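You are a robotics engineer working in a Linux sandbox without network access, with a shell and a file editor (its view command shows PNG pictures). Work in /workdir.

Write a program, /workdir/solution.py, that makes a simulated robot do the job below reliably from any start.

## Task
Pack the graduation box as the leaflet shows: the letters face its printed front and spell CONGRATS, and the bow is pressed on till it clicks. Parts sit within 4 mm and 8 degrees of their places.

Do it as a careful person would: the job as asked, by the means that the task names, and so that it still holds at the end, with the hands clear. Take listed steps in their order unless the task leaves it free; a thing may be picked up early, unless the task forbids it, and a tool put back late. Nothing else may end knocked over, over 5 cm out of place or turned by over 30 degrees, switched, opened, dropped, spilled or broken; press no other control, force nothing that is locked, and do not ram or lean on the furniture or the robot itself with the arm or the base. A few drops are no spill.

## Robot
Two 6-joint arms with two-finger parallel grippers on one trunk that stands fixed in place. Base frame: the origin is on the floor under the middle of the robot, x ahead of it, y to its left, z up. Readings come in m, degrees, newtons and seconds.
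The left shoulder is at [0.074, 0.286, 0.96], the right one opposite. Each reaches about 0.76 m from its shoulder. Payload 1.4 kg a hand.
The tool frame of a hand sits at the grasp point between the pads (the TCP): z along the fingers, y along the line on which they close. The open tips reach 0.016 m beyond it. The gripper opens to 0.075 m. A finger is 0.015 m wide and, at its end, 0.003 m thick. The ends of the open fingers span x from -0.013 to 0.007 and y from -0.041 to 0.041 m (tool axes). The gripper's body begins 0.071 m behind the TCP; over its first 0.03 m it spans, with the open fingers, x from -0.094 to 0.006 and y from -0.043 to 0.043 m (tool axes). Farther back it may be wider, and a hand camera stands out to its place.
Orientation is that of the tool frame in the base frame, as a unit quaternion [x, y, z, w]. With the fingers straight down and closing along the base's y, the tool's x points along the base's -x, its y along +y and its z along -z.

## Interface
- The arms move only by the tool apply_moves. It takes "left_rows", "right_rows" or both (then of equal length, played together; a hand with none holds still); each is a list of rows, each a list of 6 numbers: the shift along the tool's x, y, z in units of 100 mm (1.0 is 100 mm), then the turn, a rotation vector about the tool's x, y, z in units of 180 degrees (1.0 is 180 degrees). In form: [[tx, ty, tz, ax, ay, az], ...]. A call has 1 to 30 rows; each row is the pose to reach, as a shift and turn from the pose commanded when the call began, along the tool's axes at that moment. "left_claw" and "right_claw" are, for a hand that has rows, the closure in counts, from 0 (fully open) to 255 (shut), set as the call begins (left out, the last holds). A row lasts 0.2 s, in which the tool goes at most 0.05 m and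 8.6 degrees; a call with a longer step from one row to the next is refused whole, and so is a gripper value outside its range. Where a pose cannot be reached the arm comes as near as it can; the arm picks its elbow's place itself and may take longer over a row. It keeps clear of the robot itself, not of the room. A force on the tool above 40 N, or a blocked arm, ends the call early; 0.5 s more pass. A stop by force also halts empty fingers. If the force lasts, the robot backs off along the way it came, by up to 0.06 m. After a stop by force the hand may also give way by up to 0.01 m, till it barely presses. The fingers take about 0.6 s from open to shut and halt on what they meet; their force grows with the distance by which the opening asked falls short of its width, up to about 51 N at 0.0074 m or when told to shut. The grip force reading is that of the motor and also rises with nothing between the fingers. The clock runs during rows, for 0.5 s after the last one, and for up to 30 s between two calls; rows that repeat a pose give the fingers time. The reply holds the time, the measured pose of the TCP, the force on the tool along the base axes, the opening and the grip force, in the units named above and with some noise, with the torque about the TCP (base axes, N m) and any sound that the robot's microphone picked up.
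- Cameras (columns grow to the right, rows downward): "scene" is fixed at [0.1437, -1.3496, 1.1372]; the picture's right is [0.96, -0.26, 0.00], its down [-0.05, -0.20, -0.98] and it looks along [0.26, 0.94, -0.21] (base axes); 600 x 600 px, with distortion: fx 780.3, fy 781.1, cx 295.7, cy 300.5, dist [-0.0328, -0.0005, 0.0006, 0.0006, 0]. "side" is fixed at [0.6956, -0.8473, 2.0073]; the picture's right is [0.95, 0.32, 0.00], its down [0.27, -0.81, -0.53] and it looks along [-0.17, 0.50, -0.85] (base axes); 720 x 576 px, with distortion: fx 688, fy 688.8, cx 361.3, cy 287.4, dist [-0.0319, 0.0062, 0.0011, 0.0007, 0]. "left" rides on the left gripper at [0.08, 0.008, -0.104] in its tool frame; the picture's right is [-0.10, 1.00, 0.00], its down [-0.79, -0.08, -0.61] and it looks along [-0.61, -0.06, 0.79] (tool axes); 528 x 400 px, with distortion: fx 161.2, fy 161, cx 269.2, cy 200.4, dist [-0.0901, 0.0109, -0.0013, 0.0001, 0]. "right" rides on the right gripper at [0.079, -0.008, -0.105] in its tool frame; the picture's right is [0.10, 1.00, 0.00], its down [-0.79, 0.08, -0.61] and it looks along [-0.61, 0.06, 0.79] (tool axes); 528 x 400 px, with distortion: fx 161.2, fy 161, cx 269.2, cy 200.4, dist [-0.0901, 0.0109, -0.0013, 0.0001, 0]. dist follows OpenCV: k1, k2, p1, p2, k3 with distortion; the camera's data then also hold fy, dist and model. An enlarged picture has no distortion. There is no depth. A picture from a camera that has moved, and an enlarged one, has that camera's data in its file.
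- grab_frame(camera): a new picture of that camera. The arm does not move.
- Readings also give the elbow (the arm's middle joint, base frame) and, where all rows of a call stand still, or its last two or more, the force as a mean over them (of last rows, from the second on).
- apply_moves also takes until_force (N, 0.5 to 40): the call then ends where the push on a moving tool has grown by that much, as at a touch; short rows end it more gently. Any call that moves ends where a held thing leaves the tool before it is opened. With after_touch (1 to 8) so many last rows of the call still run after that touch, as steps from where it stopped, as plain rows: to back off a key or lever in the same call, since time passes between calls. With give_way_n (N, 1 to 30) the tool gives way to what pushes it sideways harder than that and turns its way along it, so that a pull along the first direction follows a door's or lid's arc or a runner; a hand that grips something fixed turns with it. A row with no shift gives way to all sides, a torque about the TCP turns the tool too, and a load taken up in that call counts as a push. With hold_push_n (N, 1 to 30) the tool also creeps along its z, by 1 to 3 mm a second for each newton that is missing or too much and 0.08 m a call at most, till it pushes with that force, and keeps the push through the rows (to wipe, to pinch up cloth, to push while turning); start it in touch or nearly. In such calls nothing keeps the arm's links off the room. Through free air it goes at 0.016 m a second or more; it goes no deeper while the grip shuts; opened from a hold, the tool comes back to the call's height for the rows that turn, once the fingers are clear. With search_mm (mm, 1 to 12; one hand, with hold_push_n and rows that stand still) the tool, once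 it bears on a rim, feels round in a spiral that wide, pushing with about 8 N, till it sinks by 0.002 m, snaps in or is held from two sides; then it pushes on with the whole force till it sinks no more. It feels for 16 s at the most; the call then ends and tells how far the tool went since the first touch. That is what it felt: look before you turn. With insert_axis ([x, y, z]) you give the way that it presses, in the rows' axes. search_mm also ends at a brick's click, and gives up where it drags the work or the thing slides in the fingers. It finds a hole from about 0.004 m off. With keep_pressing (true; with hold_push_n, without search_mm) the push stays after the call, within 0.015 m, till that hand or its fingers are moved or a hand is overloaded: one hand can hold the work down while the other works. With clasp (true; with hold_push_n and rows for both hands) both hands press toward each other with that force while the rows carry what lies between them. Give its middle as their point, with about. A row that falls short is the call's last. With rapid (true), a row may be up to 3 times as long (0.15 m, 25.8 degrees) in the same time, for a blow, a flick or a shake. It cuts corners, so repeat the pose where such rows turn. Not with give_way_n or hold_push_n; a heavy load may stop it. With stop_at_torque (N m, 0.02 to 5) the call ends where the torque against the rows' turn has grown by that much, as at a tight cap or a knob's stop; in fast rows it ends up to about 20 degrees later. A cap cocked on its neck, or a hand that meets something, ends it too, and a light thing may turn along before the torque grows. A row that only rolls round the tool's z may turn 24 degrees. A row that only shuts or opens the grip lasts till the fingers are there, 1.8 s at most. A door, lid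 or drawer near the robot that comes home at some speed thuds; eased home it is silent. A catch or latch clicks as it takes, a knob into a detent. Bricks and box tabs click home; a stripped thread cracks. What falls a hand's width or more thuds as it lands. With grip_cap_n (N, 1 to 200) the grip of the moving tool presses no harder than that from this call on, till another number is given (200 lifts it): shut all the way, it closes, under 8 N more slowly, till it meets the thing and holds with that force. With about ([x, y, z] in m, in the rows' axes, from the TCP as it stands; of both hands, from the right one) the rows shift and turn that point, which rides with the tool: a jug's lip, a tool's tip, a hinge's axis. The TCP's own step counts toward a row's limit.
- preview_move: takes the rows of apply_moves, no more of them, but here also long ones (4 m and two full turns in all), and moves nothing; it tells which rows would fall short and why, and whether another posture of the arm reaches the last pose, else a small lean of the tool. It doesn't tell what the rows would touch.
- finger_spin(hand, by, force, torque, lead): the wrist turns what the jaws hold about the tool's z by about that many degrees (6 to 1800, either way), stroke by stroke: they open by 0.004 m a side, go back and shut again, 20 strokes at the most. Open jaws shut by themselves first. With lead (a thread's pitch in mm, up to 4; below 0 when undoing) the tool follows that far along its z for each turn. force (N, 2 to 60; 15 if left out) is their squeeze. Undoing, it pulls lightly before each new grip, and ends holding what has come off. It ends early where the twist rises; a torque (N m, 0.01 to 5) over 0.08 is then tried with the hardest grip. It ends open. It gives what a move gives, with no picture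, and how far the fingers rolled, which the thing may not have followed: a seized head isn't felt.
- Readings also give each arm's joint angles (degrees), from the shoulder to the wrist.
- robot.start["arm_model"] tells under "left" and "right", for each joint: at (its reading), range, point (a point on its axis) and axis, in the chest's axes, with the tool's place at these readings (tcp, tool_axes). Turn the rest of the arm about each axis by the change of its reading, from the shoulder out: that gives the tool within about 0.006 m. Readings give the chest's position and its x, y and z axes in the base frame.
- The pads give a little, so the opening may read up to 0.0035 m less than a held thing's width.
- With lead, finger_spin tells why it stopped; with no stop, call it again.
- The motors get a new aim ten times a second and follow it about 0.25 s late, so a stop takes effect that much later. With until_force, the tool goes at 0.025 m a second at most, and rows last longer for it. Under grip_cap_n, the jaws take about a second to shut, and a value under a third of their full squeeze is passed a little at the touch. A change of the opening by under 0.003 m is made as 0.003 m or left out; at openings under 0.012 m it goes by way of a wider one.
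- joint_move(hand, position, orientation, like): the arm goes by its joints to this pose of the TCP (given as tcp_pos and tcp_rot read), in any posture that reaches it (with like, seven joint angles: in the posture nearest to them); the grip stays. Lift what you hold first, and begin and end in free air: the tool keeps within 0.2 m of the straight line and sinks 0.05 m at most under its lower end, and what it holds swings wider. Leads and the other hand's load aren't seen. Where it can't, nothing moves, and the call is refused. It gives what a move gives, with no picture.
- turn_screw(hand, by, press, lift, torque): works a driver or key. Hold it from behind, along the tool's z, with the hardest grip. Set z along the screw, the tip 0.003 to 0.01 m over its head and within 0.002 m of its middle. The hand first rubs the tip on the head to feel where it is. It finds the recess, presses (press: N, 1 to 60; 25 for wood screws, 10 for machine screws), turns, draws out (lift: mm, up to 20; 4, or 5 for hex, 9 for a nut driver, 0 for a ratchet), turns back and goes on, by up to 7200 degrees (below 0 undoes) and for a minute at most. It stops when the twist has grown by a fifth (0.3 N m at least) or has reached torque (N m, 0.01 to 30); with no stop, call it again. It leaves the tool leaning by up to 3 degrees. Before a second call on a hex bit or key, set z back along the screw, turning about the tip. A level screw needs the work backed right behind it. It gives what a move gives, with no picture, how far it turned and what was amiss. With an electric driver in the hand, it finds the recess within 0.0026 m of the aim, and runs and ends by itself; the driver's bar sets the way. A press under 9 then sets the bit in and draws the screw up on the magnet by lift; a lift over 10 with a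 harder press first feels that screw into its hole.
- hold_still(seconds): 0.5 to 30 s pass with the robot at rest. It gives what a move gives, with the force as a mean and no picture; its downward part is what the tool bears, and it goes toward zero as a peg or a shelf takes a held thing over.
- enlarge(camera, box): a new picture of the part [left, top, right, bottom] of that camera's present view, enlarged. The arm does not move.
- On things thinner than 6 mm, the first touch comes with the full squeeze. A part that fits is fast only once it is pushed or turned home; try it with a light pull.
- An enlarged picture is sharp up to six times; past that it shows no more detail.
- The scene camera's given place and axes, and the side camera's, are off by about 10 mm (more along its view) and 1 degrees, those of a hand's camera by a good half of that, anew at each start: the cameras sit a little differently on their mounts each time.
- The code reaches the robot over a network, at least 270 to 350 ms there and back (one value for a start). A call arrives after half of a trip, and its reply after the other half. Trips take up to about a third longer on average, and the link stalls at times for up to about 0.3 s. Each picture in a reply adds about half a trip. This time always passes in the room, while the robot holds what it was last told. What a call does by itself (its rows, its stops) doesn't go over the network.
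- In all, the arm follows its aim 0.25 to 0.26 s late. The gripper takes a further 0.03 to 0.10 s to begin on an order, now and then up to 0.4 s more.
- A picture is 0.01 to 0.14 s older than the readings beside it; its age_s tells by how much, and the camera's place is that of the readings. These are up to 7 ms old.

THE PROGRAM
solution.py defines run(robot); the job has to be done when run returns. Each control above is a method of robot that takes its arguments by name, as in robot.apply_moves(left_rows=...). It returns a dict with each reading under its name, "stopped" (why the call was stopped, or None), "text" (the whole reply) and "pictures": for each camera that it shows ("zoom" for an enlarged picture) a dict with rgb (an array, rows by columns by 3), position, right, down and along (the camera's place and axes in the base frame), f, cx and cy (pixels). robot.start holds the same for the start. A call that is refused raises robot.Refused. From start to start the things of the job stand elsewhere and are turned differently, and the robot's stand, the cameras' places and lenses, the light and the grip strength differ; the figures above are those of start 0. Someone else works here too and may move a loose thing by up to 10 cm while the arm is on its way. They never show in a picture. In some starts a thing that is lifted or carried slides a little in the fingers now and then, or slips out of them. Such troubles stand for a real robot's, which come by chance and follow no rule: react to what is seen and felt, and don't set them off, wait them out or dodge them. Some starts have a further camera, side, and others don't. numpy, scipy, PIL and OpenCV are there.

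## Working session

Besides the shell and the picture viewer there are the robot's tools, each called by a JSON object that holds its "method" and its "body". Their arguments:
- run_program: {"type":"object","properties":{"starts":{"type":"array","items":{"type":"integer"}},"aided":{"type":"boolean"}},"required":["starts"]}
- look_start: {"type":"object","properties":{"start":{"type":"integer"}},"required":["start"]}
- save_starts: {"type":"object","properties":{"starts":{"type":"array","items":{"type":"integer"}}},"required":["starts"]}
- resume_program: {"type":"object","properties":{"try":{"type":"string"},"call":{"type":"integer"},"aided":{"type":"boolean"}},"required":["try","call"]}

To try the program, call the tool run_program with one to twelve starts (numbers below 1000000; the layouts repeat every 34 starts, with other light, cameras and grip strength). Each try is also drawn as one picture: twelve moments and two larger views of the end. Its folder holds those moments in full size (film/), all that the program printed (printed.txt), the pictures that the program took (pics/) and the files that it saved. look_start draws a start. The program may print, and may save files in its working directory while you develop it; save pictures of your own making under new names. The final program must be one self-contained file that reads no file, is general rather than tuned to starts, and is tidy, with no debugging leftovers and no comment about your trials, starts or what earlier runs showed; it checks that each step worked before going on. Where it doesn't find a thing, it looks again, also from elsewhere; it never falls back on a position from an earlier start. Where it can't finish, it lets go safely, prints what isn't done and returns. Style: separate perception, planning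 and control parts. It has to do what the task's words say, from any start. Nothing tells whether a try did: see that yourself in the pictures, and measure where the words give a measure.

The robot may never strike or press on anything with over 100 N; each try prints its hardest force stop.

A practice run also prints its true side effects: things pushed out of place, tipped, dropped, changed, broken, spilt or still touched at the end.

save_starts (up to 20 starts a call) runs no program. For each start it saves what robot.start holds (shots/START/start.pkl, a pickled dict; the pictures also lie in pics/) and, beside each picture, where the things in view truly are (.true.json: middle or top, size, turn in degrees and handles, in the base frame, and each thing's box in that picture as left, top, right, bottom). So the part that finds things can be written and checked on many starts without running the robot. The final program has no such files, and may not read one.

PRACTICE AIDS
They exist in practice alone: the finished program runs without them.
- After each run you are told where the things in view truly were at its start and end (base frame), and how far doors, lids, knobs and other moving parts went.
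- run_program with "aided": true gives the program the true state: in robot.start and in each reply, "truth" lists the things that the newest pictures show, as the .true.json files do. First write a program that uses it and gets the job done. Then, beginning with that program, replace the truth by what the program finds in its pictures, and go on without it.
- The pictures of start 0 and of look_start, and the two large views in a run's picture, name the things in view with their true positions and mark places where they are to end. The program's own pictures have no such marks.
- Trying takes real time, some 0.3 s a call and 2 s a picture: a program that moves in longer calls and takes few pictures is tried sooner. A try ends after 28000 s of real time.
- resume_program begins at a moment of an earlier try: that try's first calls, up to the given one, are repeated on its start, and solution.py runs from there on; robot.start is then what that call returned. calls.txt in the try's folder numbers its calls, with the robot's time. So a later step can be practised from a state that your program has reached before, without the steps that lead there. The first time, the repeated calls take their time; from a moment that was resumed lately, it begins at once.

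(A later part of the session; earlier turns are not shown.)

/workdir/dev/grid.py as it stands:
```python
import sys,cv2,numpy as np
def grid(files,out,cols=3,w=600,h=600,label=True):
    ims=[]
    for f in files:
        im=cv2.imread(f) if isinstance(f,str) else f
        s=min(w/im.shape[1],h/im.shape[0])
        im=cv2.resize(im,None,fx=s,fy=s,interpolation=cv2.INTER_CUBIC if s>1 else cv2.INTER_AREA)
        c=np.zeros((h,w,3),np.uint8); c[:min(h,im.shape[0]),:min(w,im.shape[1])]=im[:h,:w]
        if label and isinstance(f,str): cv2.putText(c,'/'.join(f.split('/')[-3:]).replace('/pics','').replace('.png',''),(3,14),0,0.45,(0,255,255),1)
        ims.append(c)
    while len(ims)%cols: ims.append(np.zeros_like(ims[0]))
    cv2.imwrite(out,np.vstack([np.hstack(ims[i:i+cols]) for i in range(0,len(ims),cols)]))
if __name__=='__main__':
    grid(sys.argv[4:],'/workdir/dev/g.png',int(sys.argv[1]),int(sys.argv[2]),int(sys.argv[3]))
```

```bash
cd /workdir && cat src/25_shapes.py
```

```text
# ======================================================================================
# The parts. Sizes are in mm for the full-size kit; all of them follow one measured scale.
# A part's frame stands on its foot, with x along its long side. The box is printed on -y.
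# ======================================================================================

# As the leaflet shows them: the back row, then the front row, each from the left.
SLOTS = [(x, y) for y in (33.76, -33.76) for x in (-92.4, -30.8, 30.8, 92.4)]
FLAVOURS = ["chocolate", "lemon", "red velvet", "lemon", "lemon", "red velvet", "lemon", "chocolate"]
LETTERS = "CONGRATS"
CRUMBS = {"chocolate": (0.2, 0.16, 0.14), "lemon": (0.93, 0.65, 0.3), "red velvet": (0.45, 0.16, 0.17)}
LETTER_HUES = np.array([358, 26, 50, 114, 178, 219, 268, 336]) * DEG


def total(rgb):
    return rgb.sum(-1) + 0.05


def saturation(rgb):
    return (rgb.max(-1) - rgb.min(-1)) / total(rgb)


def hue(rgb):
    return np.arctan2(np.sqrt(3) * (rgb[..., 1] - rgb[..., 2]), 2 * rgb[..., 0] - rgb[..., 1] - rgb[..., 2])


def vivid(rgb):
    """Strong colours, and weaker ones that are no shade of wood."""
    cool = np.maximum(rgb[..., 2] - rgb[..., 1], rgb[..., 1] - rgb[..., 0]) / total(rgb)
    weak = ramp(saturation(rgb), 0.07, 0.13) * ramp(cool, 0.02, 0.06)
    return np.maximum(ramp(saturation(rgb), 0.3, 0.42), weak) * ramp(total(rgb), 0.4, 0.7)


COLOURS = {
    "navy": lambda c: ramp((c[..., 2] - c[..., 0]) / total(c), 0.06, 0.16),
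    "gold": lambda c: ramp((np.minimum(c[..., 0], 1.3 * c[..., 1]) - c[..., 2]) / total(c), 0.06, 0.18),
    "filled box": lambda c: np.max([COLOURS["navy"](c), COLOURS["gold"](c), ramp(total(c), 0.7, 0.45)], 0),
    "not table": lambda c: np.maximum(ramp((c[..., 0] - c[..., 2]) / total(c), 0.04, 0.12), ramp(total(c), 1.7, 1.2)),
    "table": lambda c: ramp(total(c), 1.8, 2.3) * ramp(saturation(c), 0.08, 0.04),
    "crumb": lambda c: -0.8 * np.log(c[..., 2] + 0.04),
    "blue": lambda c: c[..., 2],
    "dark": lambda c: -np.log(total(c)),
    "ink": lambda c: -0.7 * np.log(c[..., 0] + 0.05),
    "red share": lambda c: c[..., 0] / total(c),
    "vivid": vivid,
    "any": lambda c: 2.5 * np.log(c + 0.06),
    "ribbon": lambda c: 6 * (np.minimum(c[..., 0], 1.3 * c[..., 1]) - c[..., 2]).clip(0) / total(c),
    "finger": lambda c: ramp(total(c) / 3, 0.65, 0.45) * ramp(saturation(c), 0.2, 0.1),
}


def block(half_x, half_y, low, high, per_side=1):
    return np.r_[rectangle(half_x, half_y, low, per_side), rectangle(half_x, half_y, high, per_side)]


def lathe(*profile):
    return np.concatenate([circle(radius, z) for radius, z in profile])


@dataclass
class Grip:
    """How a part is held: at spots (x, y, azimuth of the hand, cost), with the fingertips above a floor.

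    A delicate part is squashed by a set amount only, since a capped force is passed at the touch.
    """

    spots: list
    height: float
    floor: float
    width: float
    force: float
    slack: float = 9
    deeper: float = 0
    weight: float = 0
    squash: float = 0
    turn_costs: tuple = (0,)


class Shape:
    """A part whose outline shows as the end of one colour."""

    colour = plan_colour = None
    plan_height, least_score, least_support, usable_support, sure_support = 0, 0.55, 0.5, 0, 0.75
    plan_yaws, tolerance = np.arange(0, 180, 3) * DEG, 2.2 * MM
    # A small part may fall over. It is then found by a patch of its tint: its radius and the height of its middle.
    patch, finding_support, spins, jaw_axes = None, 0.7, np.array([0, 22]) * DEG, circle(1, 0)
    symmetry, berth, most_lean, wobble, pivot = 2, 15 * MM, 1.5 * DEG, 0.4 * DEG, 0
    is_hand = is_springy = snug = False
    # The room that it takes, as upright columns: x, y, half length, half width, rounding, top.
    COLUMNS = []

    def __init__(self, scale=1.0, tint=None):
        self.unit, self.tint = scale * MM, tint
        self.columns = np.array(self.COLUMNS) * self.unit
        self.footprint = np.concatenate([np.zeros((1, 3))] + [rectangle(half_x, half_y, 0, 8) + circle(rounding, 0, x, y, 32)
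                                                              for x, y, half_x, half_y, rounding, _ in self.columns[:1]])
        self.solids = [solid * self.unit for solid in self.build()]
        self.screens = [planes_of(solid * self.unit) for solid in self.opaque()]
        self.corners = np.concatenate(self.solids + [np.zeros((1, 3))])
        self.height, self.radius = self.corners[:, 2].max(), length(self.corners[:, :2]).max()

    def build(self):
        """Its convex pieces."""
        return []

    def opaque(self):
        """The pieces that hide what is behind them."""
        return self.build()

    def hides(self, camera, points):
        return np.any([np.zeros(len(points), bool)] + [pierce(planes, camera, points) for planes in self.screens], 0)

    def pattern(self, x, y):
        """Where the plan colour is and where it is not, seen from above."""
        radius = np.hypot(x, y)
        return radius < 18, (radius > 29) & (radius < 35)

    def contour(self, view, pose):
        """Points of its edges, their normals in the picture, and the colour that ends there."""
        return [(*silhouette(view, pose, self.solids), self.colour)]

    def levelled(self, pose):
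        """The upright pose that leaves the pivot where it is."""
        height = self.pivot * self.unit
        return upright(*carry(pose, [0, 0, height]), heading(pose)) @ shift(z=-height)

    def settle(self, views, pose, reach):
        """A first guess that is near enough for the fit of the edges."""
        return pose


class Fingers(Shape):
    is_hand = True

    def contour(self, view, pose):
        points, normals = silhouette(view, pose, finger_solids(view.gap))
        tips = points[:, 2] > -0.04
        return [(points[tips], normals[tips], "finger")]


class Box(Shape):
    colour = plan_colour = "navy"
    plan_height, least_support = 12, 0.62
    FLOOR, LEDGE = 3.7, 6
    symmetry, grip = 1, Grip(lattice([-131.6, 131.6], [-30, 0, 30], [-90 * DEG, 90 * DEG], [0]), 16, 8, 3, 14)
    COLUMNS = [(0, 0, 139, 79.3, 0, FLOOR), (131.6, 0, 1.5, 73.5, 0, 23.6), (-131.6, 0, 1.5, 73.5, 0, 23.6),
               (0, 72, 133, 1.5, 0, 23.6), (0, -72, 133, 1.5, 0, 23.6)]

    def build(self):
        return [block(139, 79.3, 0, 3.7, 6), np.r_[block(133.1, 73.5, 3.7, 19.6, 6), rectangle(131.1, 71.5, 23.6, 6)]]

    def opaque(self):
        return [block(half_x, half_y, 0, top) + [x, y, 0] for x, y, half_x, half_y, _, top in self.COLUMNS[1:]]

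    def pattern(self, x, y):
        edge = np.maximum(np.abs(x) - 133, np.abs(y) - 73)
        return (edge > -14) & (edge < -2), (edge > 14) & (edge < 26)

    def fill(self):
        """With the insert in it, only a thin dark rim of its own colour is left."""
        self.colour = "filled box"

    def veil(self):
        """Through the lid its colour is washed out, and glare may hide parts of it."""
        self.colour, self.least_support, self.usable_support = "dark", 0.2, 0.9

    def print_seen(self, views, pose):
        """How plainly the lettering shows on the wall at -y."""
        band = lattice(np.arange(-120, 121, 2), [-73.5], [9, 11, 13, 15])
        views = [view for view in views if self.faces(view, pose, band[len(band) // 2], [0, -1, 0]) > 0.3]
        lettered, blank = band[np.abs(band[:, 0]) < 60], band[np.abs(band[:, 0]) > 90]
        return [contrast([view], "red share", lettered * self.unit, blank * self.unit, pose) for view in views]

    def faces(self, view, pose, point, normal):
        ray = carry(inverse(pose), origin(view.pose)) - point * self.unit
        return ray @ normal / length(ray)


class Insert(Shape):
    colour = plan_colour = "gold"
    plan_height, least_support, snug = 12, 0.58, True
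    grip = Grip([(0, 0, 0, 0), (0, 0, 90 * DEG, 0)], 26, 16, 19, 14, slack=14)
    COLUMNS = [(0, 0, 129, 69.45, 0, 12.7), (0, 0, 13.5, 5.6, 0, 34)]

    def build(self):
        legs = [np.r_[lattice([-129, 129], [side * 69.45, side * 67], [10.4]), lattice([-124.3, 124.3], [side * 65.1], [0])]
                for side in (1, -1)]
        return [block(129, 69.45, 10.4, 12.7, 6), block(13.5, 5.6, 12.7, 34)] + legs

    def hides(self, camera, points):
        rays = points - camera
        crossings = (camera + rays * (11.5 * self.unit - camera[2]) / rays[:, 2:])[:, None, :2] / self.unit
        through_hole = (length(crossings - SLOTS).min(1) < 17) & (unit_length(rays)[:, 2] < -0.3)
        return super().hides(camera, points) & ~through_hole

    def pattern(self, x, y):
        hole = np.min([np.hypot(x - a, y - b) for a, b in SLOTS], 0)
        edge = np.maximum(np.abs(x) - 129, np.abs(y) - 69.45)
        return (edge < -3) & (hole > 25), (hole < 16) | (edge > 6) & (edge < 14)

    def contour(self, view, pose):
        inward = -np.tile(circle(1, 0, count=16), (len(SLOTS), 1))
        rims = (np.repeat(np.c_[SLOTS, np.full(len(SLOTS), 12.7)], 16, 0) - 22 * inward) * self.unit
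        rays = unit_length(carry(inverse(pose), origin(view.pose)) - rims)
        rims[np.sum(rays * inward, 1) > 0, 2] = 10.4 * self.unit
        normals, steep = picture_normals(view, pose, rims, np.cross(inward, [0, 0, 1]), inward), rays[:, 2] > 0.3
        return super().contour(view, pose) + [(rims[steep], normals[steep], self.colour)]


class Cake(Shape):
    colour, plan_colour = "crumb", "not table"
    plan_height, plan_yaws, least_score, least_support = 30, [0.0], 0.25, 0.35
    COLUMNS = [(0, 0, 0, 0, 22.5, 31), (0, 0, 0, 0, 18, 37), (0, 0, 0, 0, 11, 40)]
    # It is held best by its flat sides, where the lines of icing end.
    symmetry, grip = 24, Grip([(0, 0, 0, 0), (-5, 0, 0, 3), (-9, 0, 0, 6)], 24, 15, 43.7, 200, squash=1, turn_costs=(0, 5, 5))
    patch = 21, 29
    most_lean, is_springy = 6 * DEG, True
    LEAST_ICING, HOLE_FLOOR, HOLE_DEPTH = 0.15, 20, 20
    DOME = np.array([[21.7, 20.5], [22.4, 23.8], [22.1, 29.6], [17.1, 36.9], [9, 39]])
    SPOKE, SPOKE_RADIUS = np.array([[6.1, 39.8], [12.2, 38.7], [17.3, 36.3], [21.4, 30.8]]), 1.4

    def build(self):
        return [lathe(*self.DOME), lathe((19, 0), self.DOME[0])]

    def spokes(self, offset=0.0, radii=(9, 12, 15.5, 18.5)):
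        """Points on the eight lines of icing, or that angle beside them."""
        profile = np.c_[radii, np.zeros(len(radii)), np.interp(radii, *self.SPOKE.T)]
        return carry(turn(Z, np.arange(8) * np.pi / 4 + offset), profile).reshape(-1, 3) * self.unit

    def icing(self, views, poses):
        return contrast(views, "blue", self.spokes(), self.spokes(np.pi / 8), poses)

    def settle(self, views, pose, reach=12 * MM):
        return climb(lambda poses: self.icing(views, poses), pose, reach, 1.5 * MM, 22.5 * DEG, 7.5 * DEG)

    def contour(self, view, pose):
        radii = np.linspace(*self.SPOKE[[0, -1], 0], 8)
        points = self.spokes(radii=radii)
        along = unit_length(self.spokes(radii=radii + 0.1 * np.sign(radii.mean() - radii)) - points)
        camera = carry(inverse(pose), origin(view.pose))
        rays = unit_length(camera - points)
        facing = np.sum(unit_length(points - [0, 0, 12 * self.unit]) * rays, 1) > 0.45
        across, is_end = unit_length(np.cross(along, rays)), np.resize(np.isin(radii, radii[[0, -1]]), len(points))
        (dome, cup), from_above = self.solids, camera[2] > self.DOME[0, 1] * self.unit
        edges = [(*silhouette(view, pose, [dome], [] if from_above else [cup]), self.colour)]
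        if unit_length(camera)[2] < 0.75:
            edges.append((*silhouette(view, pose, [cup], [dome] if from_above else []), "any"))
        for side in (1, -1):
            rim = points + side * self.SPOKE_RADIUS * self.unit * across * np.where(is_end, 0.3, 1)[:, None]
            normals = np.where(is_end[:, None], picture_normals(view, pose, rim, across, along),
                               picture_normals(view, pose, rim, along, -side * across))
            edges.append((rim[facing], normals[facing], self.colour))
        return edges


class Bow(Shape):
    colour, plan_colour = "ribbon", "not table"
    plan_height, plan_yaws, least_score, least_support = 27, [0.0], 0.25, 0.4
    symmetry, grip = 24, Grip([(0, 0, 0, 0)], 20, 6, 47.2, 4)
    is_springy, patch = True, (21, 22)
    COLUMNS = [(0, 0, 0, 0, 24.5, 33)]
    LOOP = np.array([[2, 22], [14.3, 21.2], [19.9, 22.8], [23.8, 24.9], [24.9, 26.9], [23.1, 28.3], [18.7, 28.6], [12.9, 27.8]])
    LOOPS = turn(Z, np.arange(9) * 40 * DEG)

    def build(self):
        loop = np.r_[np.insert(self.LOOP, 1, -4, 1), np.insert(self.LOOP, 1, 4, 1)]
        return [lathe((16.8, 0), (16.8, 22)), *carry(self.LOOPS, loop), lathe((10, 22), (16, 31), (15, 33))]

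    def contour(self, view, pose):
        return [(*silhouette(view, pose, self.solids[:-1], self.solids[-1:]), self.colour)]

    def settle(self, views, pose, reach=12 * MM):
        tips = carry(self.LOOPS, lattice([20, 23], [-2.5, 2.5], [27])).reshape(-1, 3) * self.unit
        gaps = carry(self.LOOPS, [[21, 7.6, 26], [24, 8.7, 26], [28, -2, 26], [28, 2, 26]]).reshape(-1, 3) * self.unit
        return climb(lambda poses: contrast(views, self.colour, tips, gaps, poses), pose, reach, 1.5 * MM, 20 * DEG, 8 * DEG)


class Rack(Shape):
    plan_colour, plan_height, least_score = "vivid", 43, 0.45
    COLUMNS = [(0, 0, 102, 43, 0, 20)]
    HOLES, FLOOR = lattice([-76.5, -25.5, 25.5, 76.5], [-27.5, 27.5]), 5

    def build(self):
        return [block(102, 43, 0, 20)]

    def pattern(self, x, y):
        along, across = np.abs(np.abs(np.abs(x) - 51) - 25.5), np.abs(np.abs(y) - 27.5)
        return (along < 9) & (across < 4.5), (along > 20) & (along < 32) & (across < 8) | (np.abs(y) < 5) & (np.abs(x) < 90)


class BareRack(Rack):
    """The rack as it is known when picks are missing from it."""

    colour = plan_colour = "not table"
    plan_height = 12

    def pattern(self, x, y):
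        edge = np.maximum(np.abs(x) - 102, np.abs(y) - 43)
        return (edge > -14) & (edge < -2), (edge > 14) & (edge < 26)


class Pick(Shape):
    MIDDLE, STROKE = 38.5, 2.3
    HALF_WAY, wobble, pivot, tolerance = 26.5 / MIDDLE, 3 * DEG, MIDDLE, 1.4 * MM
    patch, finding_support, spins = (14.5, MIDDLE), 0.6, np.arange(0, 180, 45) * DEG
    jaw_axes = np.array([(x, 0, z) for x, z, _ in circle(1, 0) if abs(z) < 0.9] + [(0, 1, 0), (0, -1, 0)])
    grip, sure_support = Grip([(0, 0, 90 * DEG, 0)], MIDDLE, 0, 29, 12, slack=8, deeper=4), 0.9
    COLUMNS = [(0, 0, 14.5, 4, 0, 46), (0, 0, 9, 4, 0, 53)]
    # The discs with dark letters have the colours of the cakes and the insert, so their outline is not enough.
    DARK_LETTERS = {"O": circle(1, 0)[np.arange(-1, 24), :2] * [6, 8.1],
                    "N": np.concatenate([np.linspace(a, b, 9, endpoint=False) for a, b in
                                         itertools.pairwise(lattice([-5.45, 5.45], [-8.2, 8.2]))])}

    def __init__(self, scale, tint, letter):
        super().__init__(scale, tint)
        self.letter, self.colour = letter, tint

    def build(self):
        disc = lathe((13.5, -4), (14.5, -3), (14.5, 3), (13.5, 4))
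        return [disc[:, [0, 2, 1]] + [0, 0, self.MIDDLE], lathe((0.8, 0), (2.1, 2), (2.1, 24))]

    def contour(self, view, pose):
        disc, stick = self.solids
        edges = [(*silhouette(view, pose, [disc]), self.colour), (*silhouette(view, pose, [stick], [disc]), "any")]
        ray = carry(inverse(pose), origin(view.pose)) - disc.mean(0)
        facing = unit_length(ray)[1]
        stroke = self.STROKE * self.unit * view.focal / length(ray)
        if self.letter in self.DARK_LETTERS and abs(facing) > 0.3 and stroke > 4.5:
            line = np.insert(self.DARK_LETTERS[self.letter], 1, -4.2, 1) + [0, 0, self.MIDDLE]
            line = carry(turn(Z, np.pi * (facing > 0)), line * self.unit)
            along = unit_length(np.diff(line, axis=0))
            for side in (1, -1):
                across = np.cross(along, [0, side, 0])
                rim = (line[1:] + line[:-1]) / 2 + across * self.STROKE / 2 * self.unit
                edges.append((rim, picture_normals(view, pose, rim, along, across), "ink"))
        return edges


class Lid(Shape):
    colour, plan_colour = "ribbon", "gold"
    plan_height = TOP = 78
    HALF, snug = (138, 78.4), True
    RIBBON, TAIL = 8, 20
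    grip = Grip(lattice([0], [0], np.arange(0, 180, 10) * DEG, [0]), TOP + 9, TOP + 1, 21.2, 20, slack=12, weight=1.1)
    COLUMNS = [(0, 0, *HALF, 0, TOP), (0, 0, 0, 0, 10.6, TOP + 16)]

    def build(self):
        return [block(*self.HALF, 0, self.TOP, 6), lathe((10.6, self.TOP), (10.6, self.TOP + 16))]

    def opaque(self):
        return [block(self.RIBBON, self.HALF[1], self.TOP - 1, self.TOP)]

    def pattern(self, x, y):
        x, y = np.abs(x), np.abs(y)
        return (x < 5) & (y < 75), (x > 12) & (x < 24) & (y < 75) | (x < 8) & (y > 84) & (y < 96)

    def contour(self, view, pose):
        width, across, camera = self.RIBBON, self.HALF[1], carry(inverse(pose), origin(view.pose))
        tails = [lattice([-width, width], [side * across], [self.TAIL, self.TOP]) * self.unit for side in (1, -1)]
        tails = [tail for tail in tails if abs(unit_length(camera - tail.mean(0))[1]) > 0.25]
        points, normals = silhouette(view, pose, [rectangle(width, across, self.TOP) * self.unit] + tails)
        clear = ~pierce(planes_of(self.solids[1]), camera, points)
        return [(points[clear], normals[clear], self.colour)]


class Stand(Shape):
    """The plate that carries the arms, from the robot's chest."""

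    COLUMNS = [(0, 0, 163, 413, 0, -97)]

    def build(self):
        return [block(160, 410, -140, -100)]


class Leaflet(Shape):
    """A card that leans back; it is known by the two pictures at its foot."""

    LEAN, berth, least_score = 35 * DEG, 30 * MM, 0.5
    COLUMNS = [(0, 100 + 0.35 * low, 222, 100 - 0.35 * low, 0, high)
               for low, high in itertools.pairwise([0, 15, 35, 60, 90, 130, 180, 270])]

    def pictures(self, views, poses):
        printed = np.r_[lattice(np.linspace(48, 154, 6), [0], [15, 34, 54, 73]), lattice([-130, -100, -70], [0], [32, 46])]
        blank = np.r_[lattice([-185, -168, -30, 20, 36, 167, 185], [0], [20, 45, 70]), lattice([-120, 50, 100, 150], [0], [-10, 3]),
                      lattice([110, 130, 150], [0], [85]), lattice([-130, -115], [0], [16])]
        return contrast(views, "not table", printed * self.unit, blank * self.unit, poses @ turn(X, -self.LEAN))
```

```bash
cd /workdir && cat src/30_vision.py | sed -n 1,200p; cat dev/x11.py; cat dev/o.sh; cat dev/chk.py; cat dev/ed.py
```

```text
# ======================================================================================
# Perception: pictures, edges and the fitting of known shapes
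# ======================================================================================

def sample(image, pixels):
    """Interpolated values at an array of pixel positions."""
    flat = np.asarray(pixels, np.float32).reshape(-1, 2)
    grid = np.resize(flat, (len(flat) // 256 + 1, 256, 2)) if len(flat) else np.zeros((1, 1, 2), np.float32)
    values = cv2.remap(image, grid, None, cv2.INTER_LINEAR, borderMode=cv2.BORDER_REPLICATE)
    return values.reshape((-1,) + image.shape[2:])[:len(flat)].reshape(pixels.shape[:-1] + image.shape[2:])


def likeness(rgb, wanted):
    """Falls as the mix of red, green and blue departs from the wanted one, whatever the brightness."""
    mix, wanted = ((colour + 0.01) / (colour + 0.01).sum(-1, keepdims=True) for colour in (rgb, np.array(wanted)))
    purer = unit_length(wanted - 1 / 3)
    miss = mix - wanted - 0.5 * np.maximum((mix - wanted) @ purer, 0)[..., None] * purer
    return -np.log(1 + length(miss) / (0.22 * length(wanted - 1 / 3)))


def hull(pixels):
    """Indices of the convex outline, in the order that has the outside on the right."""
    return cv2.convexHull(np.asarray(pixels * 16, np.float32), clockwise=False, returnPoints=False).ravel()


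def right_of(directions):
    return directions[..., ::-1] * [1, -1] / (length(directions)[..., None] + 1e-12)


def depth_in(polygon, points):
    """How far inside a convex polygon the points lie."""
    normals = right_of(np.roll(polygon, -1, 0) - polygon)
    return np.min(np.sum(polygon * normals, 1) - points @ normals.T, -1)


class View:
    """An undistorted picture of a hand camera, with colours relative to the table's white."""

    def __init__(self, picture, white, joints, lag, gap, model):
        self.rgb = cv2.GaussianBlur(np.minimum(picture["rgb"] / white, 255 / white.max()).astype(np.float32), (0, 0), 0.7)
        self.focal, self.centre = picture["f"], np.array([picture["cx"], picture["cy"]])
        self.size = np.array(self.rgb.shape[1::-1])
        self.joints, self.lag, self.gap, self.model = joints, lag, gap, model
        self.colours = {}
        self.locate()

    def locate(self):
        """Takes the camera's place from the arm's model as it now stands."""
        self.pose = self.model.camera(self.joints + self.model.play(self.lag))
        self.hand = self.pose @ inverse(self.model.camera_in_hand)

    def project(self, points):
        local = (points - origin(self.pose)) @ self.pose[:3, :3]
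        depth = np.maximum(local[..., 2], 0.005)
        return self.focal * local[..., :2] / depth[..., None] + self.centre, depth

    def colour(self, name):
        """For each pixel, how well it matches a named colour or a given (r, g, b)."""
        if name not in self.colours:
            self.colours[name] = (COLOURS[name](self.rgb) if name in COLOURS else likeness(self.rgb, name)).astype(np.float32)
        return self.colours[name]

    def contains(self, pixels):
        return np.all((pixels > 3) & (pixels < self.size - 4), -1)

    def mask(self, solids, grow):
        mask = np.zeros(self.rgb.shape[:2], np.uint8)
        for solid in solids:
            pixels = np.clip(self.project(solid)[0], -4000, 4000)
            cv2.fillConvexPoly(mask, np.round(pixels[hull(pixels)]).astype(np.int32), 1)
        return cv2.dilate(mask, np.ones((2 * grow + 1,) * 2, np.uint8))

    def shows(self, pixels):
        """Whether the pixels are in the picture and not taken up by the hand."""
        if "hand" not in self.colours:
            body = lattice([-0.1, 0.006], [-0.06, 0.06], [-0.042, -0.07])
            solids = [carry(self.hand, solid) for solid in finger_solids(self.gap) + [body]]
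            self.colours["hand"] = self.mask(solids, 2 + int(self.focal / 150)).astype(np.float32)
        return self.contains(pixels) & (sample(self.colours["hand"], pixels) < 0.5)


def silhouette(view, pose, solids, covers=(), spacing=4):
    """Points on the joint outline of convex solids, and the outward normals in the picture."""
    outlines = []
    for solid in list(solids) + list(covers):
        solid = part_above(solid, carry(inverse(view.pose) @ pose, solid)[:, 2] - 0.006)
        if len(solid) > 2:
            pixels, depth = view.project(carry(pose, solid))
            order = hull(pixels)
            outlines.append((solid[order], pixels[order], depth[order]))
    points, normals = [np.zeros((0, 3))], [np.zeros((0, 2))]
    for index, (corners, pixels, depth) in enumerate(outlines[:len(solids)]):
        sides = np.roll(pixels, -1, 0) - pixels
        ends = np.r_[0, np.cumsum(length(sides))]
        along = np.arange(spacing / 2, min(ends[-1], 20000), spacing)
        a = np.searchsorted(ends, along) - 1
        b = (a + 1) % len(corners)
        share = (along - ends[a]) / length(sides)[a]
        spots = pixels[a] + share[:, None] * sides[a]
        keep = view.contains(spots)
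        for other, outline in enumerate(outlines):
            if other != index:
                keep &= depth_in(outline[1], spots) < (0.0 if other > index else -0.05)
        share = share * depth[a] / (share * depth[a] + (1 - share) * depth[b])
        points.append((corners[a] + share[:, None] * (corners[b] - corners[a]))[keep])
        normals.append(right_of(sides[a])[keep])
    return np.concatenate(points), np.concatenate(normals)


def picture_normals(view, pose, points, tangents, outward):
    """Normals in the picture of curves in space, on the side to which the outward vectors point."""
    pixels = view.project(carry(pose, points))[0]
    normals = right_of(view.project(carry(pose, points + 0.1 * MM * tangents))[0] - pixels)
    side = np.sum((view.project(carry(pose, points + 0.1 * MM * outward))[0] - pixels) * normals, 1)
    return normals * np.where(side < 0, -1, 1)[:, None]


def find_edges(view, colour, pixels, normals, reach):
    """Along each normal, the place within reach (pixels) where the colour ends, and if there is one."""
    steps = np.arange(-np.ceil(reach) - 3, np.ceil(reach) + 4)
    profile = sample(view.colour(colour), pixels[:, None] + steps[:, None] * normals[:, None])
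    fall = (profile[:, :-6] + profile[:, 1:-5] + profile[:, 2:-4]
            - profile[:, 4:-2] - profile[:, 5:-1] - profile[:, 6:]) / 3
    fall = np.minimum(length(fall), 0.5 + 0.1 * length(fall)) if fall.ndim == 3 else fall
    best = np.argmax(fall - 0.25 * (steps[3:-3] / reach) ** 2, 1)
    offset = steps[3:-3][best]
    steps = np.arange(-3.5, 3.6, 0.5)
    colours = sample(view.rgb, pixels[:, None] + (offset[:, None] + steps)[..., None] * normals[:, None])
    contrast = colours[:, :3].mean(1) - colours[:, -3:].mean(1)
    slope = np.maximum(-np.diff(np.einsum("ntc,nc->nt", colours, contrast), axis=1), 0)
    slope = np.maximum(slope - 0.4 * slope.max(1, keepdims=True), 0) + 1e-12
    offset = offset + slope @ (steps[:-1] + 0.25) / slope.sum(1)
    return pixels + offset[:, None] * normals, fall[np.arange(len(best)), best] > 0.35


@dataclass
class Fit:
    """A pose, the share of the contour's points that lie on edges, and that share for its ends or its sides alone."""

    pose: np.ndarray
    information: np.ndarray
    support: float
    weakest: float
    points: int

    @property
    def trust(self):
        """A long thing that has been shifted lengthways still fits well at its sides."""
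        return min(self.support, self.weakest + 0.2)

    @property
    def evidence(self):
        """For comparing attitudes, which show more or less of the contour."""
        return (self.support - 0.35) * self.points


def visible_contour(view, shape, pose, blockers):
    for points, normals, colour in shape.contour(view, pose):
        world = carry(pose, points)
        pixels = view.project(world)[0]
        keep = view.contains(pixels) if shape.is_hand else view.shows(pixels)
        for blocker in blockers:
            keep &= ~blocker.hides(origin(view.pose), world)
        if keep.any():
            yield points[keep], normals[keep], colour


def fit_shape(views, shape, pose, spread, reaches, blockers=(), prior=None):
    """Moves the shape onto the edges of the pictures.

    The spread is how far it may differ from the prior, in its own axes. Each of the reaches is
    one round, in which edges are looked for that far from the shape's contour.
    """
    prior = pose if prior is None else prior
    stiffness = np.diag(1 / np.square(spread))
    for reach in reaches:
        matches = []
        for view in views:
            for points, normals, colour in visible_contour(view, shape, pose, blockers):
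                pixels, depth = view.project(carry(pose, points))
                edges, found = find_edges(view, colour, pixels, normals, max(2.5, reach * view.focal / depth.mean()))
                matches.append((view, points, normals, edges, found))
        for _ in range(3):
            information, pull = np.zeros((6, 6)), stiffness @ unscrew(inverse(pose) @ prior)
            outward, close = np.zeros((0, 3)), np.zeros(0, bool)
            for view, points, normals, edges, found in matches:
                pixels, depth = view.project(carry(pose, points))
                zoom = view.focal / depth
                miss = np.sum((edges - pixels) * normals, 1)
                slope = np.c_[normals, -np.sum(normals * (pixels - view.centre), 1) / view.focal] * zoom[:, None]
                slope = slope @ view.pose[:3, :3].T @ pose[:3, :3]
                noise = 0.35 + zoom * reach / 6
                outward, close = np.r_[outward, slope], np.r_[close, found & (np.abs(miss) < 2 * noise)]
                slope = np.c_[slope, np.cross(points, slope)]
                weight = found * min(1, 40 / (found.sum() + 1)) / (noise ** 2 + miss ** 2)
                information += slope.T @ (weight[:, None] * slope)
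                pull += slope.T @ (weight * miss)
            pose = pose @ screw(np.linalg.solve(information + stiffness, pull))
def run(robot):
    import traceback
    try:
        spy, job = resume(robot); sc = job.scene; box = sc.box; rng = np.random.default_rng(int(sc.table * 1e6))
        job.persist(job.draw_box, job.planner.packing_places()[0][0])
        job.place(sc.insert, job.seat(box, 0, 0, Box.FLOOR, 20)); box.shape.fill()
        cakes = sorted(sc.cakes, key=lambda c: -length(c.middle - job.arms['left'].model.base))
        for (x, y), c in zip(SLOTS, cakes[:3]): job.place(c, job.seat(box, x, y, Box.FLOOR, 13))
        D = []
        for i, t in enumerate(cakes[3:] + [sc.bow] + sc.picks):
            def step():
                goal = job.seat(box, *SLOTS[(i + 3) % 8], 30 if 'cake' in t.name else 55, 0).pose
                mv = job.planner.cheapest(t, job.planner.taking(t, t.pose))
                if not np.isfinite(mv.cost): return True
                h = job.hand(mv.side); arm = h.arm; h.take(t, mv.grasp); k = rng.random()
                if k < 0.3: path = blend(arm.pose, shift(z=rng.uniform(0.025, 0.08)) @ arm.pose)
                else:
                    h.rise(); up, across = route(sc, arm.model, arm.pose, shift(*origin(goal) - origin(t.pose)) @ arm.pose, arm.gap, t); arm.glide(up, 0.02); arm.anchor()
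                    path = across[:int(rng.choice([8, 12, 18, 24, 32, 32]))]
                J = arm.paced(arm.model.joints(path)[1:], 0.02); n = max(1, len(J) - 3)
                arm.follow(J[:n]); spot = np.r_[(arm.pose @ h.hold)[:2, 3], sc.table]; z = (arm.pose @ h.hold)[2, 3] - sc.table
                arm.follow(J[n:], **arm.jaws(arm.gap + 0.008)); h.load = None; arm.anchor(); h.rise()
                t.pose = upright(*spot); views = h.look_round(spot); tr = _truth(spy, t)
                D.append(dict(index=sc.things.index(t), name=t.name, spot=spot, z=z, calls=[v.call for v in views], truth=tr, poses=[o.pose.copy() for o in sc.things])); dump(D, 'drops.pkl')
                print('drop', t.name, int(z / MM), tr and (tr['tilt'], np.round((np.array(tr['centre']) - spot) / MM)))
                if tr: t.pose = upright(*tr['centre'][:2], tr['centre'][2] - 0.02)
                return True
            try: job.persist(step)
            except Trouble as e: print('skip', e)
            except (TypeError, AttributeError, KeyError) as e: print('skip', e)
    except Trouble as e: _b.print('TROUBLE', e)
    except Exception as e: print(traceback.format_exc()); _b.print('CRASH', repr(e)[:100])
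    finally: finish(_b._SPY)
#!/bin/bash
# o.sh run start from to
awk -v a=$3 -v b=$4 '{ if (match($0,/\[[0-9]+\]/)) n=substr($0,RSTART+1,RLENGTH-2)+0; if (n>=a && n<=b) print }' /workdir/runs/$(printf %03d $1)_start$2/out.txt | sed -E 's/ +/ /g; s/stopped in row//; s/; the comma.*//' | cut -c1-${5:-120}
# chk.py run : end state of all its starts from the truth, and a digest
from off import *
import re
def judge(T):
    P=lambda t: upright(*t['centre'],t['yaw']*DEG)
    B=[t for t in T if 'box' in t['name']][0]; s=max(B['size'])/.278; z0=B['foot_top_z'][0]; I=inverse(upright(*B['centre'][:2],z0,B['yaw']*DEG)); out=[]; bad=[]
    cols='red orange yellow green teal blue'.split(); w={}
    for t in T:
        p=carry(I,t['centre'])/MM; n=t['name']; y=abs(wrap((t['yaw']-B['yaw'])*DEG,np.pi))/DEG
        if 'insert' in n: k,g='ins',[0,0,21*s]
        elif 'cake' in n:
            i=np.argmin(length(np.array(SLOTS)*s-p[:2])); k,g,y='cake',np.r_[SLOTS[i],23.7]*s,0
            if not n.startswith(FLAVOURS[i]): bad.append('flavour')
        elif 'pick' in n: k,g='pick',np.r_[SLOTS[cols.index(n.split()[0])],50.7]*s
        else: continue
        e=length(p-g); w.setdefault(k,[]).append((e,y,t.get('tilt',0)))
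        if e>4 or y>8 or t.get('tilt',0)>5: bad.append('%s %.1f/%d/%d'%(n[:6],e,y,t.get('tilt',0)))
    return 's %.3f '%s+' '.join('%s %.1f/%d'%(k,*np.max(v,0)[:2]) for k,v in w.items())+(' BAD '+','.join(bad[:3]) if bad else '')
if __name__=='__main__':
  for n in sys.argv[1:]:
    for d in sorted(glob.glob('/workdir/runs/%03d_*'%int(n)),key=lambda d:int(d.split('start')[1])):
        L=undump(d+'/log.pkl')['log']; T={}
        full=[e[3]['truth'] for e in L if len(e[3].get('truth',[]))>=16]
        o=open(d+'/out.txt').read() if os.path.exists(d+'/out.txt') else ''
        print(d.split('_')[-1],'calls',len(L),'moves',o.count('\n=='),'fails',re.findall(r'\[(\d+)\] result.*False',o),'snap' in o,judge(full[-1]) if full else '')

def sub(p, *pairs):
    p='/workdir/src/'+p if '/' not in p else p
    s=open(p).read()
    for a,b in pairs:
        assert s.count(a)==1, (p,a,s.count(a))
        s=s.replace(a,b)
    open(p,'w').write(s)
def cut(p,a,b,new):
    p='/workdir/src/'+p if '/' not in p else p
    s=open(p).read(); i=s.index(a); j=s.index(b,i+1) if b else len(s)
    open(p,'w').write(s[:i]+new+s[j:])
```

```bash
cd /workdir && cat src/20_robot.py | sed -n 1,140p; cat dev/off.py; ls runs | tr '\n' ' '; grep -n "class Trouble" -A14 src/10_geometry.py
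```

```text
# ======================================================================================
# The robot's model
# ======================================================================================

JOINT_LOW = np.array([-140, -70, 24, -83, 8, -112]) * DEG
JOINT_HIGH = np.array([140, 112, 165, 85, 172, 112]) * DEG
UPPER_ARM, FOREARM, FOREARM_OFFSET, WRIST_LINK = 0.264, 0.245, 0.06, 0.074
SHOULDER_OUT = 0.02
FLANGE_TO_TCP = np.array([0.044, 0.0, 0.1663])
FULL_GAP = 0.075
PAD, TIP = np.array([[-2.5, 0, 9.5], [6, 0, 16]]) * MM
CAMERA, CAMERA_RADIUS = np.array([0.09, 0, -0.12]), 0.016

# Sections of a finger in the tool frame (mm): z, x of its back, x of its front, inner y, outer y.
FINGER = np.array([[16, 6, -5, 0, 2.8], [14, 6, -7.3, 0, 3.2], [8, 6, -12.5, 0, 4.25], [0, 6, -19.5, 0.1, 5.7],
                   [-10, 6, -28.4, 0.8, 7.35], [-25, 6.4, -41.5, 1.7, 13.3], [-42, 6.4, -59.2, 2.9, 20.6]]) * MM


def finger_solids(gap):
    """Both fingers as convex pieces."""
    solids = []
    for side in (1, -1):
        sections = [lattice([back, front], side * (gap / 2 + np.array([inner, outer])), [z])
                    for z, back, front, inner, outer in FINGER]
        solids += [np.r_[a, b] for a, b in zip(sections, sections[1:])]
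    return solids


def hand_balls(gap):
    """The fingers without their very tips, the gripper's body and the camera, as centres and radii."""
    fingers = [lattice(np.linspace(back, front, 3), np.array([-1, 1]) * (gap / 2 + outer), [z])
               for z, back, front, _, outer in FINGER[2:]]
    centres = np.concatenate(fingers + [lattice([0.006, -0.044, -0.094], [-0.043, 0, 0.043], [-0.065, -0.1]),
                                        CAMERA + lattice([0], [-0.008, 0.008], [0])])
    return centres, np.r_[np.zeros(len(centres) - 2), CAMERA_RADIUS, CAMERA_RADIUS]


def tool_pose(point, azimuth, tilt):
    """The hand with level jaws and its fingers swung from straight down towards the azimuth."""
    point = np.asarray(point, float)
    return upright(point[..., 0], point[..., 1], point[..., 2], azimuth) @ turn(Y, np.pi - np.asarray(tilt))


def gravity_load(joints):
    """Torque of the arm's own weight on the shoulder and the elbow."""
    forearm = joints[..., 1] + joints[..., 2]
    elbow = 1.48 * np.sin(forearm + joints[..., 3]) + 4.76 * np.sin(forearm) - 1.34 * np.cos(forearm)
    return np.stack([elbow + 8.0 * np.sin(joints[..., 1]), elbow], -1)


class Kinematics:
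    """One arm: its nominal chain, which the readings follow, and the errors found by calibration."""

    MOST_DRIFT = 0.15
    PLAY_WIDTH = np.array([0.25, 3, 3, 1.5, 0.7, 0.7]) * DEG
    BACKLASH = np.array([0.18, 0.22, 0.06, 0.08, 0.18, 0.08]) * DEG

    def __init__(self, side, chest):
        self.sign = 1 if side == "right" else -1
        self.base = np.asarray(chest) + [0.06, -0.3 * self.sign, 0.0]
        self.offsets = np.zeros(6)
        self.flex = np.zeros(2)
        self.drift = np.zeros(6)
        self.backlash = self.BACKLASH
        self.stance = np.eye(4)
        self.mount = np.eye(4)
        self.camera_in_hand = np.eye(4)

    def forward(self, joints):
        q = np.moveaxis(np.asarray(joints), -1, 0)
        return (shift(*self.base) @ turn(Z, self.sign * q[0]) @ shift(SHOULDER_OUT) @ turn(Y, q[1])
                @ shift(z=UPPER_ARM) @ turn(Y, q[2]) @ shift(-FOREARM_OFFSET, 0, FOREARM) @ turn(Y, q[3])
                @ shift(z=WRIST_LINK) @ turn(X, self.sign * (q[4] - np.pi / 2)) @ turn(Z, self.sign * q[5])
                @ shift(*FLANGE_TO_TCP))

    def backward(self, pose):
        wrist = carry(pose, -FLANGE_TO_TCP) - self.base
        azimuth = np.arctan2(wrist[..., 1], wrist[..., 0])
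        local = turn(Z, -azimuth) @ pose
        pitch = np.arctan2(local[..., 0, 2], local[..., 2, 2]) % (2 * np.pi)
        swing = -np.arcsin(np.clip(local[..., 1, 2], -1, 1))
        roll = np.arctan2(local[..., 1, 0], local[..., 1, 1])
        out = length(wrist[..., :2]) - SHOULDER_OUT - WRIST_LINK * np.sin(pitch)
        up = wrist[..., 2] - WRIST_LINK * np.cos(pitch)
        lower = np.hypot(FOREARM_OFFSET, FOREARM)
        bend = np.arccos(np.clip((out ** 2 + up ** 2 - UPPER_ARM ** 2 - lower ** 2) / (2 * UPPER_ARM * lower), -1, 1))
        shoulder = np.arctan2(out, up) - np.arctan2(lower * np.sin(bend), UPPER_ARM + lower * np.cos(bend))
        elbow = bend + np.arctan2(FOREARM_OFFSET, FOREARM)
        return np.stack([self.sign * azimuth, shoulder, elbow, pitch - shoulder - elbow,
                         np.pi / 2 + self.sign * swing, self.sign * roll], -1)

    def play(self, lag):
        """How far the links trail the motors, for the lag of the motors behind their commands."""
        return -self.backlash * np.tanh(lag / self.PLAY_WIDTH)

    def error(self, joints):
        """True minus read joint angles: offsets, sag, and a drift of the hand that the joints make up to a limit."""
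        small, pose = 1e-4, self.forward(joints)
        pose[..., :3, :3] = Rotation.from_rotvec(small * self.drift[3:]).as_matrix() @ pose[..., :3, :3]
        pose[..., :3, 3] += small * self.drift[:3]
        drift = wrap(self.backward(pose) - joints) / small
        error = self.offsets + drift / np.maximum(1, np.abs(drift).max(-1, keepdims=True) / self.MOST_DRIFT)
        error[..., 1:3] += self.flex * gravity_load(joints)
        return error

    def camera(self, joints):
        return self.stance @ self.forward(joints + self.error(joints)) @ self.mount

    def hand(self, joints):
        """Where the fingers truly are at these joint angles."""
        return self.camera(joints) @ inverse(self.camera_in_hand)

    def joints(self, hand, rounds=8):
        """The joint angles that put the fingers there; outside the limits if it is out of reach."""
        true = self.backward(inverse(self.stance) @ hand @ (self.camera_in_hand @ inverse(self.mount)))
        joints = true - self.offsets
        for _ in range(rounds):
            joints = true - self.error(np.clip(joints, JOINT_LOW, JOINT_HIGH))
        joints[..., 2] = np.where(true[..., 2] < JOINT_LOW[2] - 3 * DEG, true[..., 2], joints[..., 2])
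        return joints

    def margin(self, hand):
        """Angle to the nearest joint limit; negative out of reach."""
        joints = self.joints(hand, 2)
        return np.minimum(joints - JOINT_LOW, JOINT_HIGH - joints).min(-1)

    def azimuth(self, point):
        return np.arctan2(point[..., 1] - self.base[1], point[..., 0] - self.base[0])

    def jacobian(self, joints, point):
        """Motion of a point of the hand, and turn of the hand, for each joint (base axes)."""
        step = 1e-4
        here, there = self.hand(joints), self.hand(joints + step * np.eye(6))
        return np.c_[carry(there, point) - carry(here, point), unscrew(there @ inverse(here))[:, 3:]].T / step
# offline helpers: loads the current sources and a run's views
import glob,os,sys,numpy as np,cv2,copy,time
exec(''.join(open(f).read() for f in sorted(glob.glob('/workdir/src/[0-8]*.py')))+open('/workdir/dev/wrap.py').read())
sys.path.insert(0,'/workdir/dev'); os.system('/workdir/dev/keep.sh')
from grid import grid
from tr import truth
np.set_printoptions(precision=3,suppress=True,linewidth=170)
def rundir(n,st): return '/workdir/runs/%03d_start%d'%(n,st)
class Run:
    def __init__(s,n,st):
        s.d=rundir(n,st); s.st=st; L=undump(s.d+'/log.pkl'); s.views={v.call:v for v in L['views']}; s.moves=L['moves']; s.log=L['log']; s.notes=L.get('notes')
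        s.files=sorted([f for f in glob.glob(s.d.replace('/runs/','/keep/')+'/*_zoom.png')],key=lambda f:int(os.path.basename(f).split('_')[0]))
        s.files=dict(zip(sorted(s.views),s.files[-len(s.views):]))
        s.job=undump(s.d+'/job.pkl') if os.path.exists(s.d+'/job.pkl') else None
    def view(s,call,recal=False):
        v=copy.copy(s.views[call]); v.raw=cv2.imread(s.files[call])
        v.rgb=cv2.GaussianBlur(np.minimum(v.raw[...,::-1]/v.white,255/v.white.max()).astype(np.float32),(0,0),0.7); v.colours={}
        if recal: v.model=s.job.arms[v.side].model; v.locate()
        return v
def overlay(v,items,up=1.2,label=None):
    im=cv2.resize(v.raw,None,fx=up,fy=up,interpolation=cv2.INTER_CUBIC)
    for it in items:
        shape,pose=it[:2]; col=it[2] if len(it)>2 else (0,0,255)
        for p,n,c in (visible_contour(v,shape,pose,()) if hasattr(shape,'contour') else [(shape,0,0)]):
            for q in v.project(carry(pose,p))[0]:
                if abs(q).max()<3000: cv2.circle(im,tuple(np.round((q+0.5)*up*4-2).astype(int)),3,col,-1,cv2.LINE_AA,2)
    cv2.putText(im,label or '%d %s'%(v.call,v.side),(3,14),0,0.5,(0,255,255),1)
    return im
def show(ims,cols=3,w=634,h=479): grid(ims,'/workdir/dev/g.png',cols,w,h)
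SETS=sorted([(22,15),(22,17),(22,3),(22,14),(21,1),(21,7)]+[(24,i) for i in (0,2,4,5,6,8,9,10,11,12)],key=lambda x:x[1])
def survey(n,st):
    R=Run(n,st); return R,[R.view(v.call,True) for v in R.job.views],R.job.calibration
def survey(n,st):
    R=Run(n,st); f=sorted(glob.glob(R.d+'/job*.pkl'),key=os.path.getmtime)[0]; R.job=undump(f); return R,[R.view(v.call,True) for v in R.job.views],R.job.calibration
del print
002_start0 004_start2 004_start5 004_start7 004_start9 005_start0 006_start12 007_start12 007_start13 008_start5 009_start12 009_start5 010_start12 011_start12 012_start12 013_start12 014_start46 014_start47 015_start46 015_start47 016_start12 016_start5 017_start0 017_start15 017_start17 017_start2 017_start4 017_start9 018_start15 018_start17 019_start0 019_start17 020_start0 021_start1 021_start15 021_start17 021_start7 022_start14 022_start15 022_start17 022_start3 023_start3 023_start7 024_start0 024_start10 024_start11 024_start12 024_start2 024_start4 024_start5 024_start6 024_start8 024_start9 025_start12 026_start12 027_start12 028_start12 029_start12 030_start12 030_start2 031_start12 031_start2 032_start0 032_start46 033_start46 034_start46 035_start46 036_start46 037_start0 038_start0 038_start1 038_start3 038_start4 039_start3 040_start3 041_start37 042_start3 043_start1 043_start15 043_start4 043_start5 043_start6 043_start7 043_start8 043_start9 044_start1 044_start15 044_start3 044_start5 044_start6 044_start7 044_start8 044_start9 045_start3 046_start3 047_start3 048_start1 048_start10 048_start11 048_start14 048_start2 048_start3 048_start5 048_start8 049_start3 050_start2 050_start8 051_start2 051_start8 052_start8 053_start8 054_start8 055_start2 055_start8 056_start10 057_start10 057_start8 058_start10 058_start8 059_start2 059_start8 060_start2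 061_start2 061_start8 062_start12 062_start13 062_start16 062_start8 063_start0 063_start12 063_start14 063_start42 16:class Trouble(Exception):
17-    """A step did not work as planned."""
18-
19-
20-class Stopped(Trouble):
21-    """The robot has ended a move early."""
22-
23-
24-class Lost(Trouble):
25-    """A thing is not where it was thought to be."""
26-
27-    def __init__(self, thing):
28-        super().__init__(f"the {thing.name} is not where it was")
29-        self.thing = thing
30-
```

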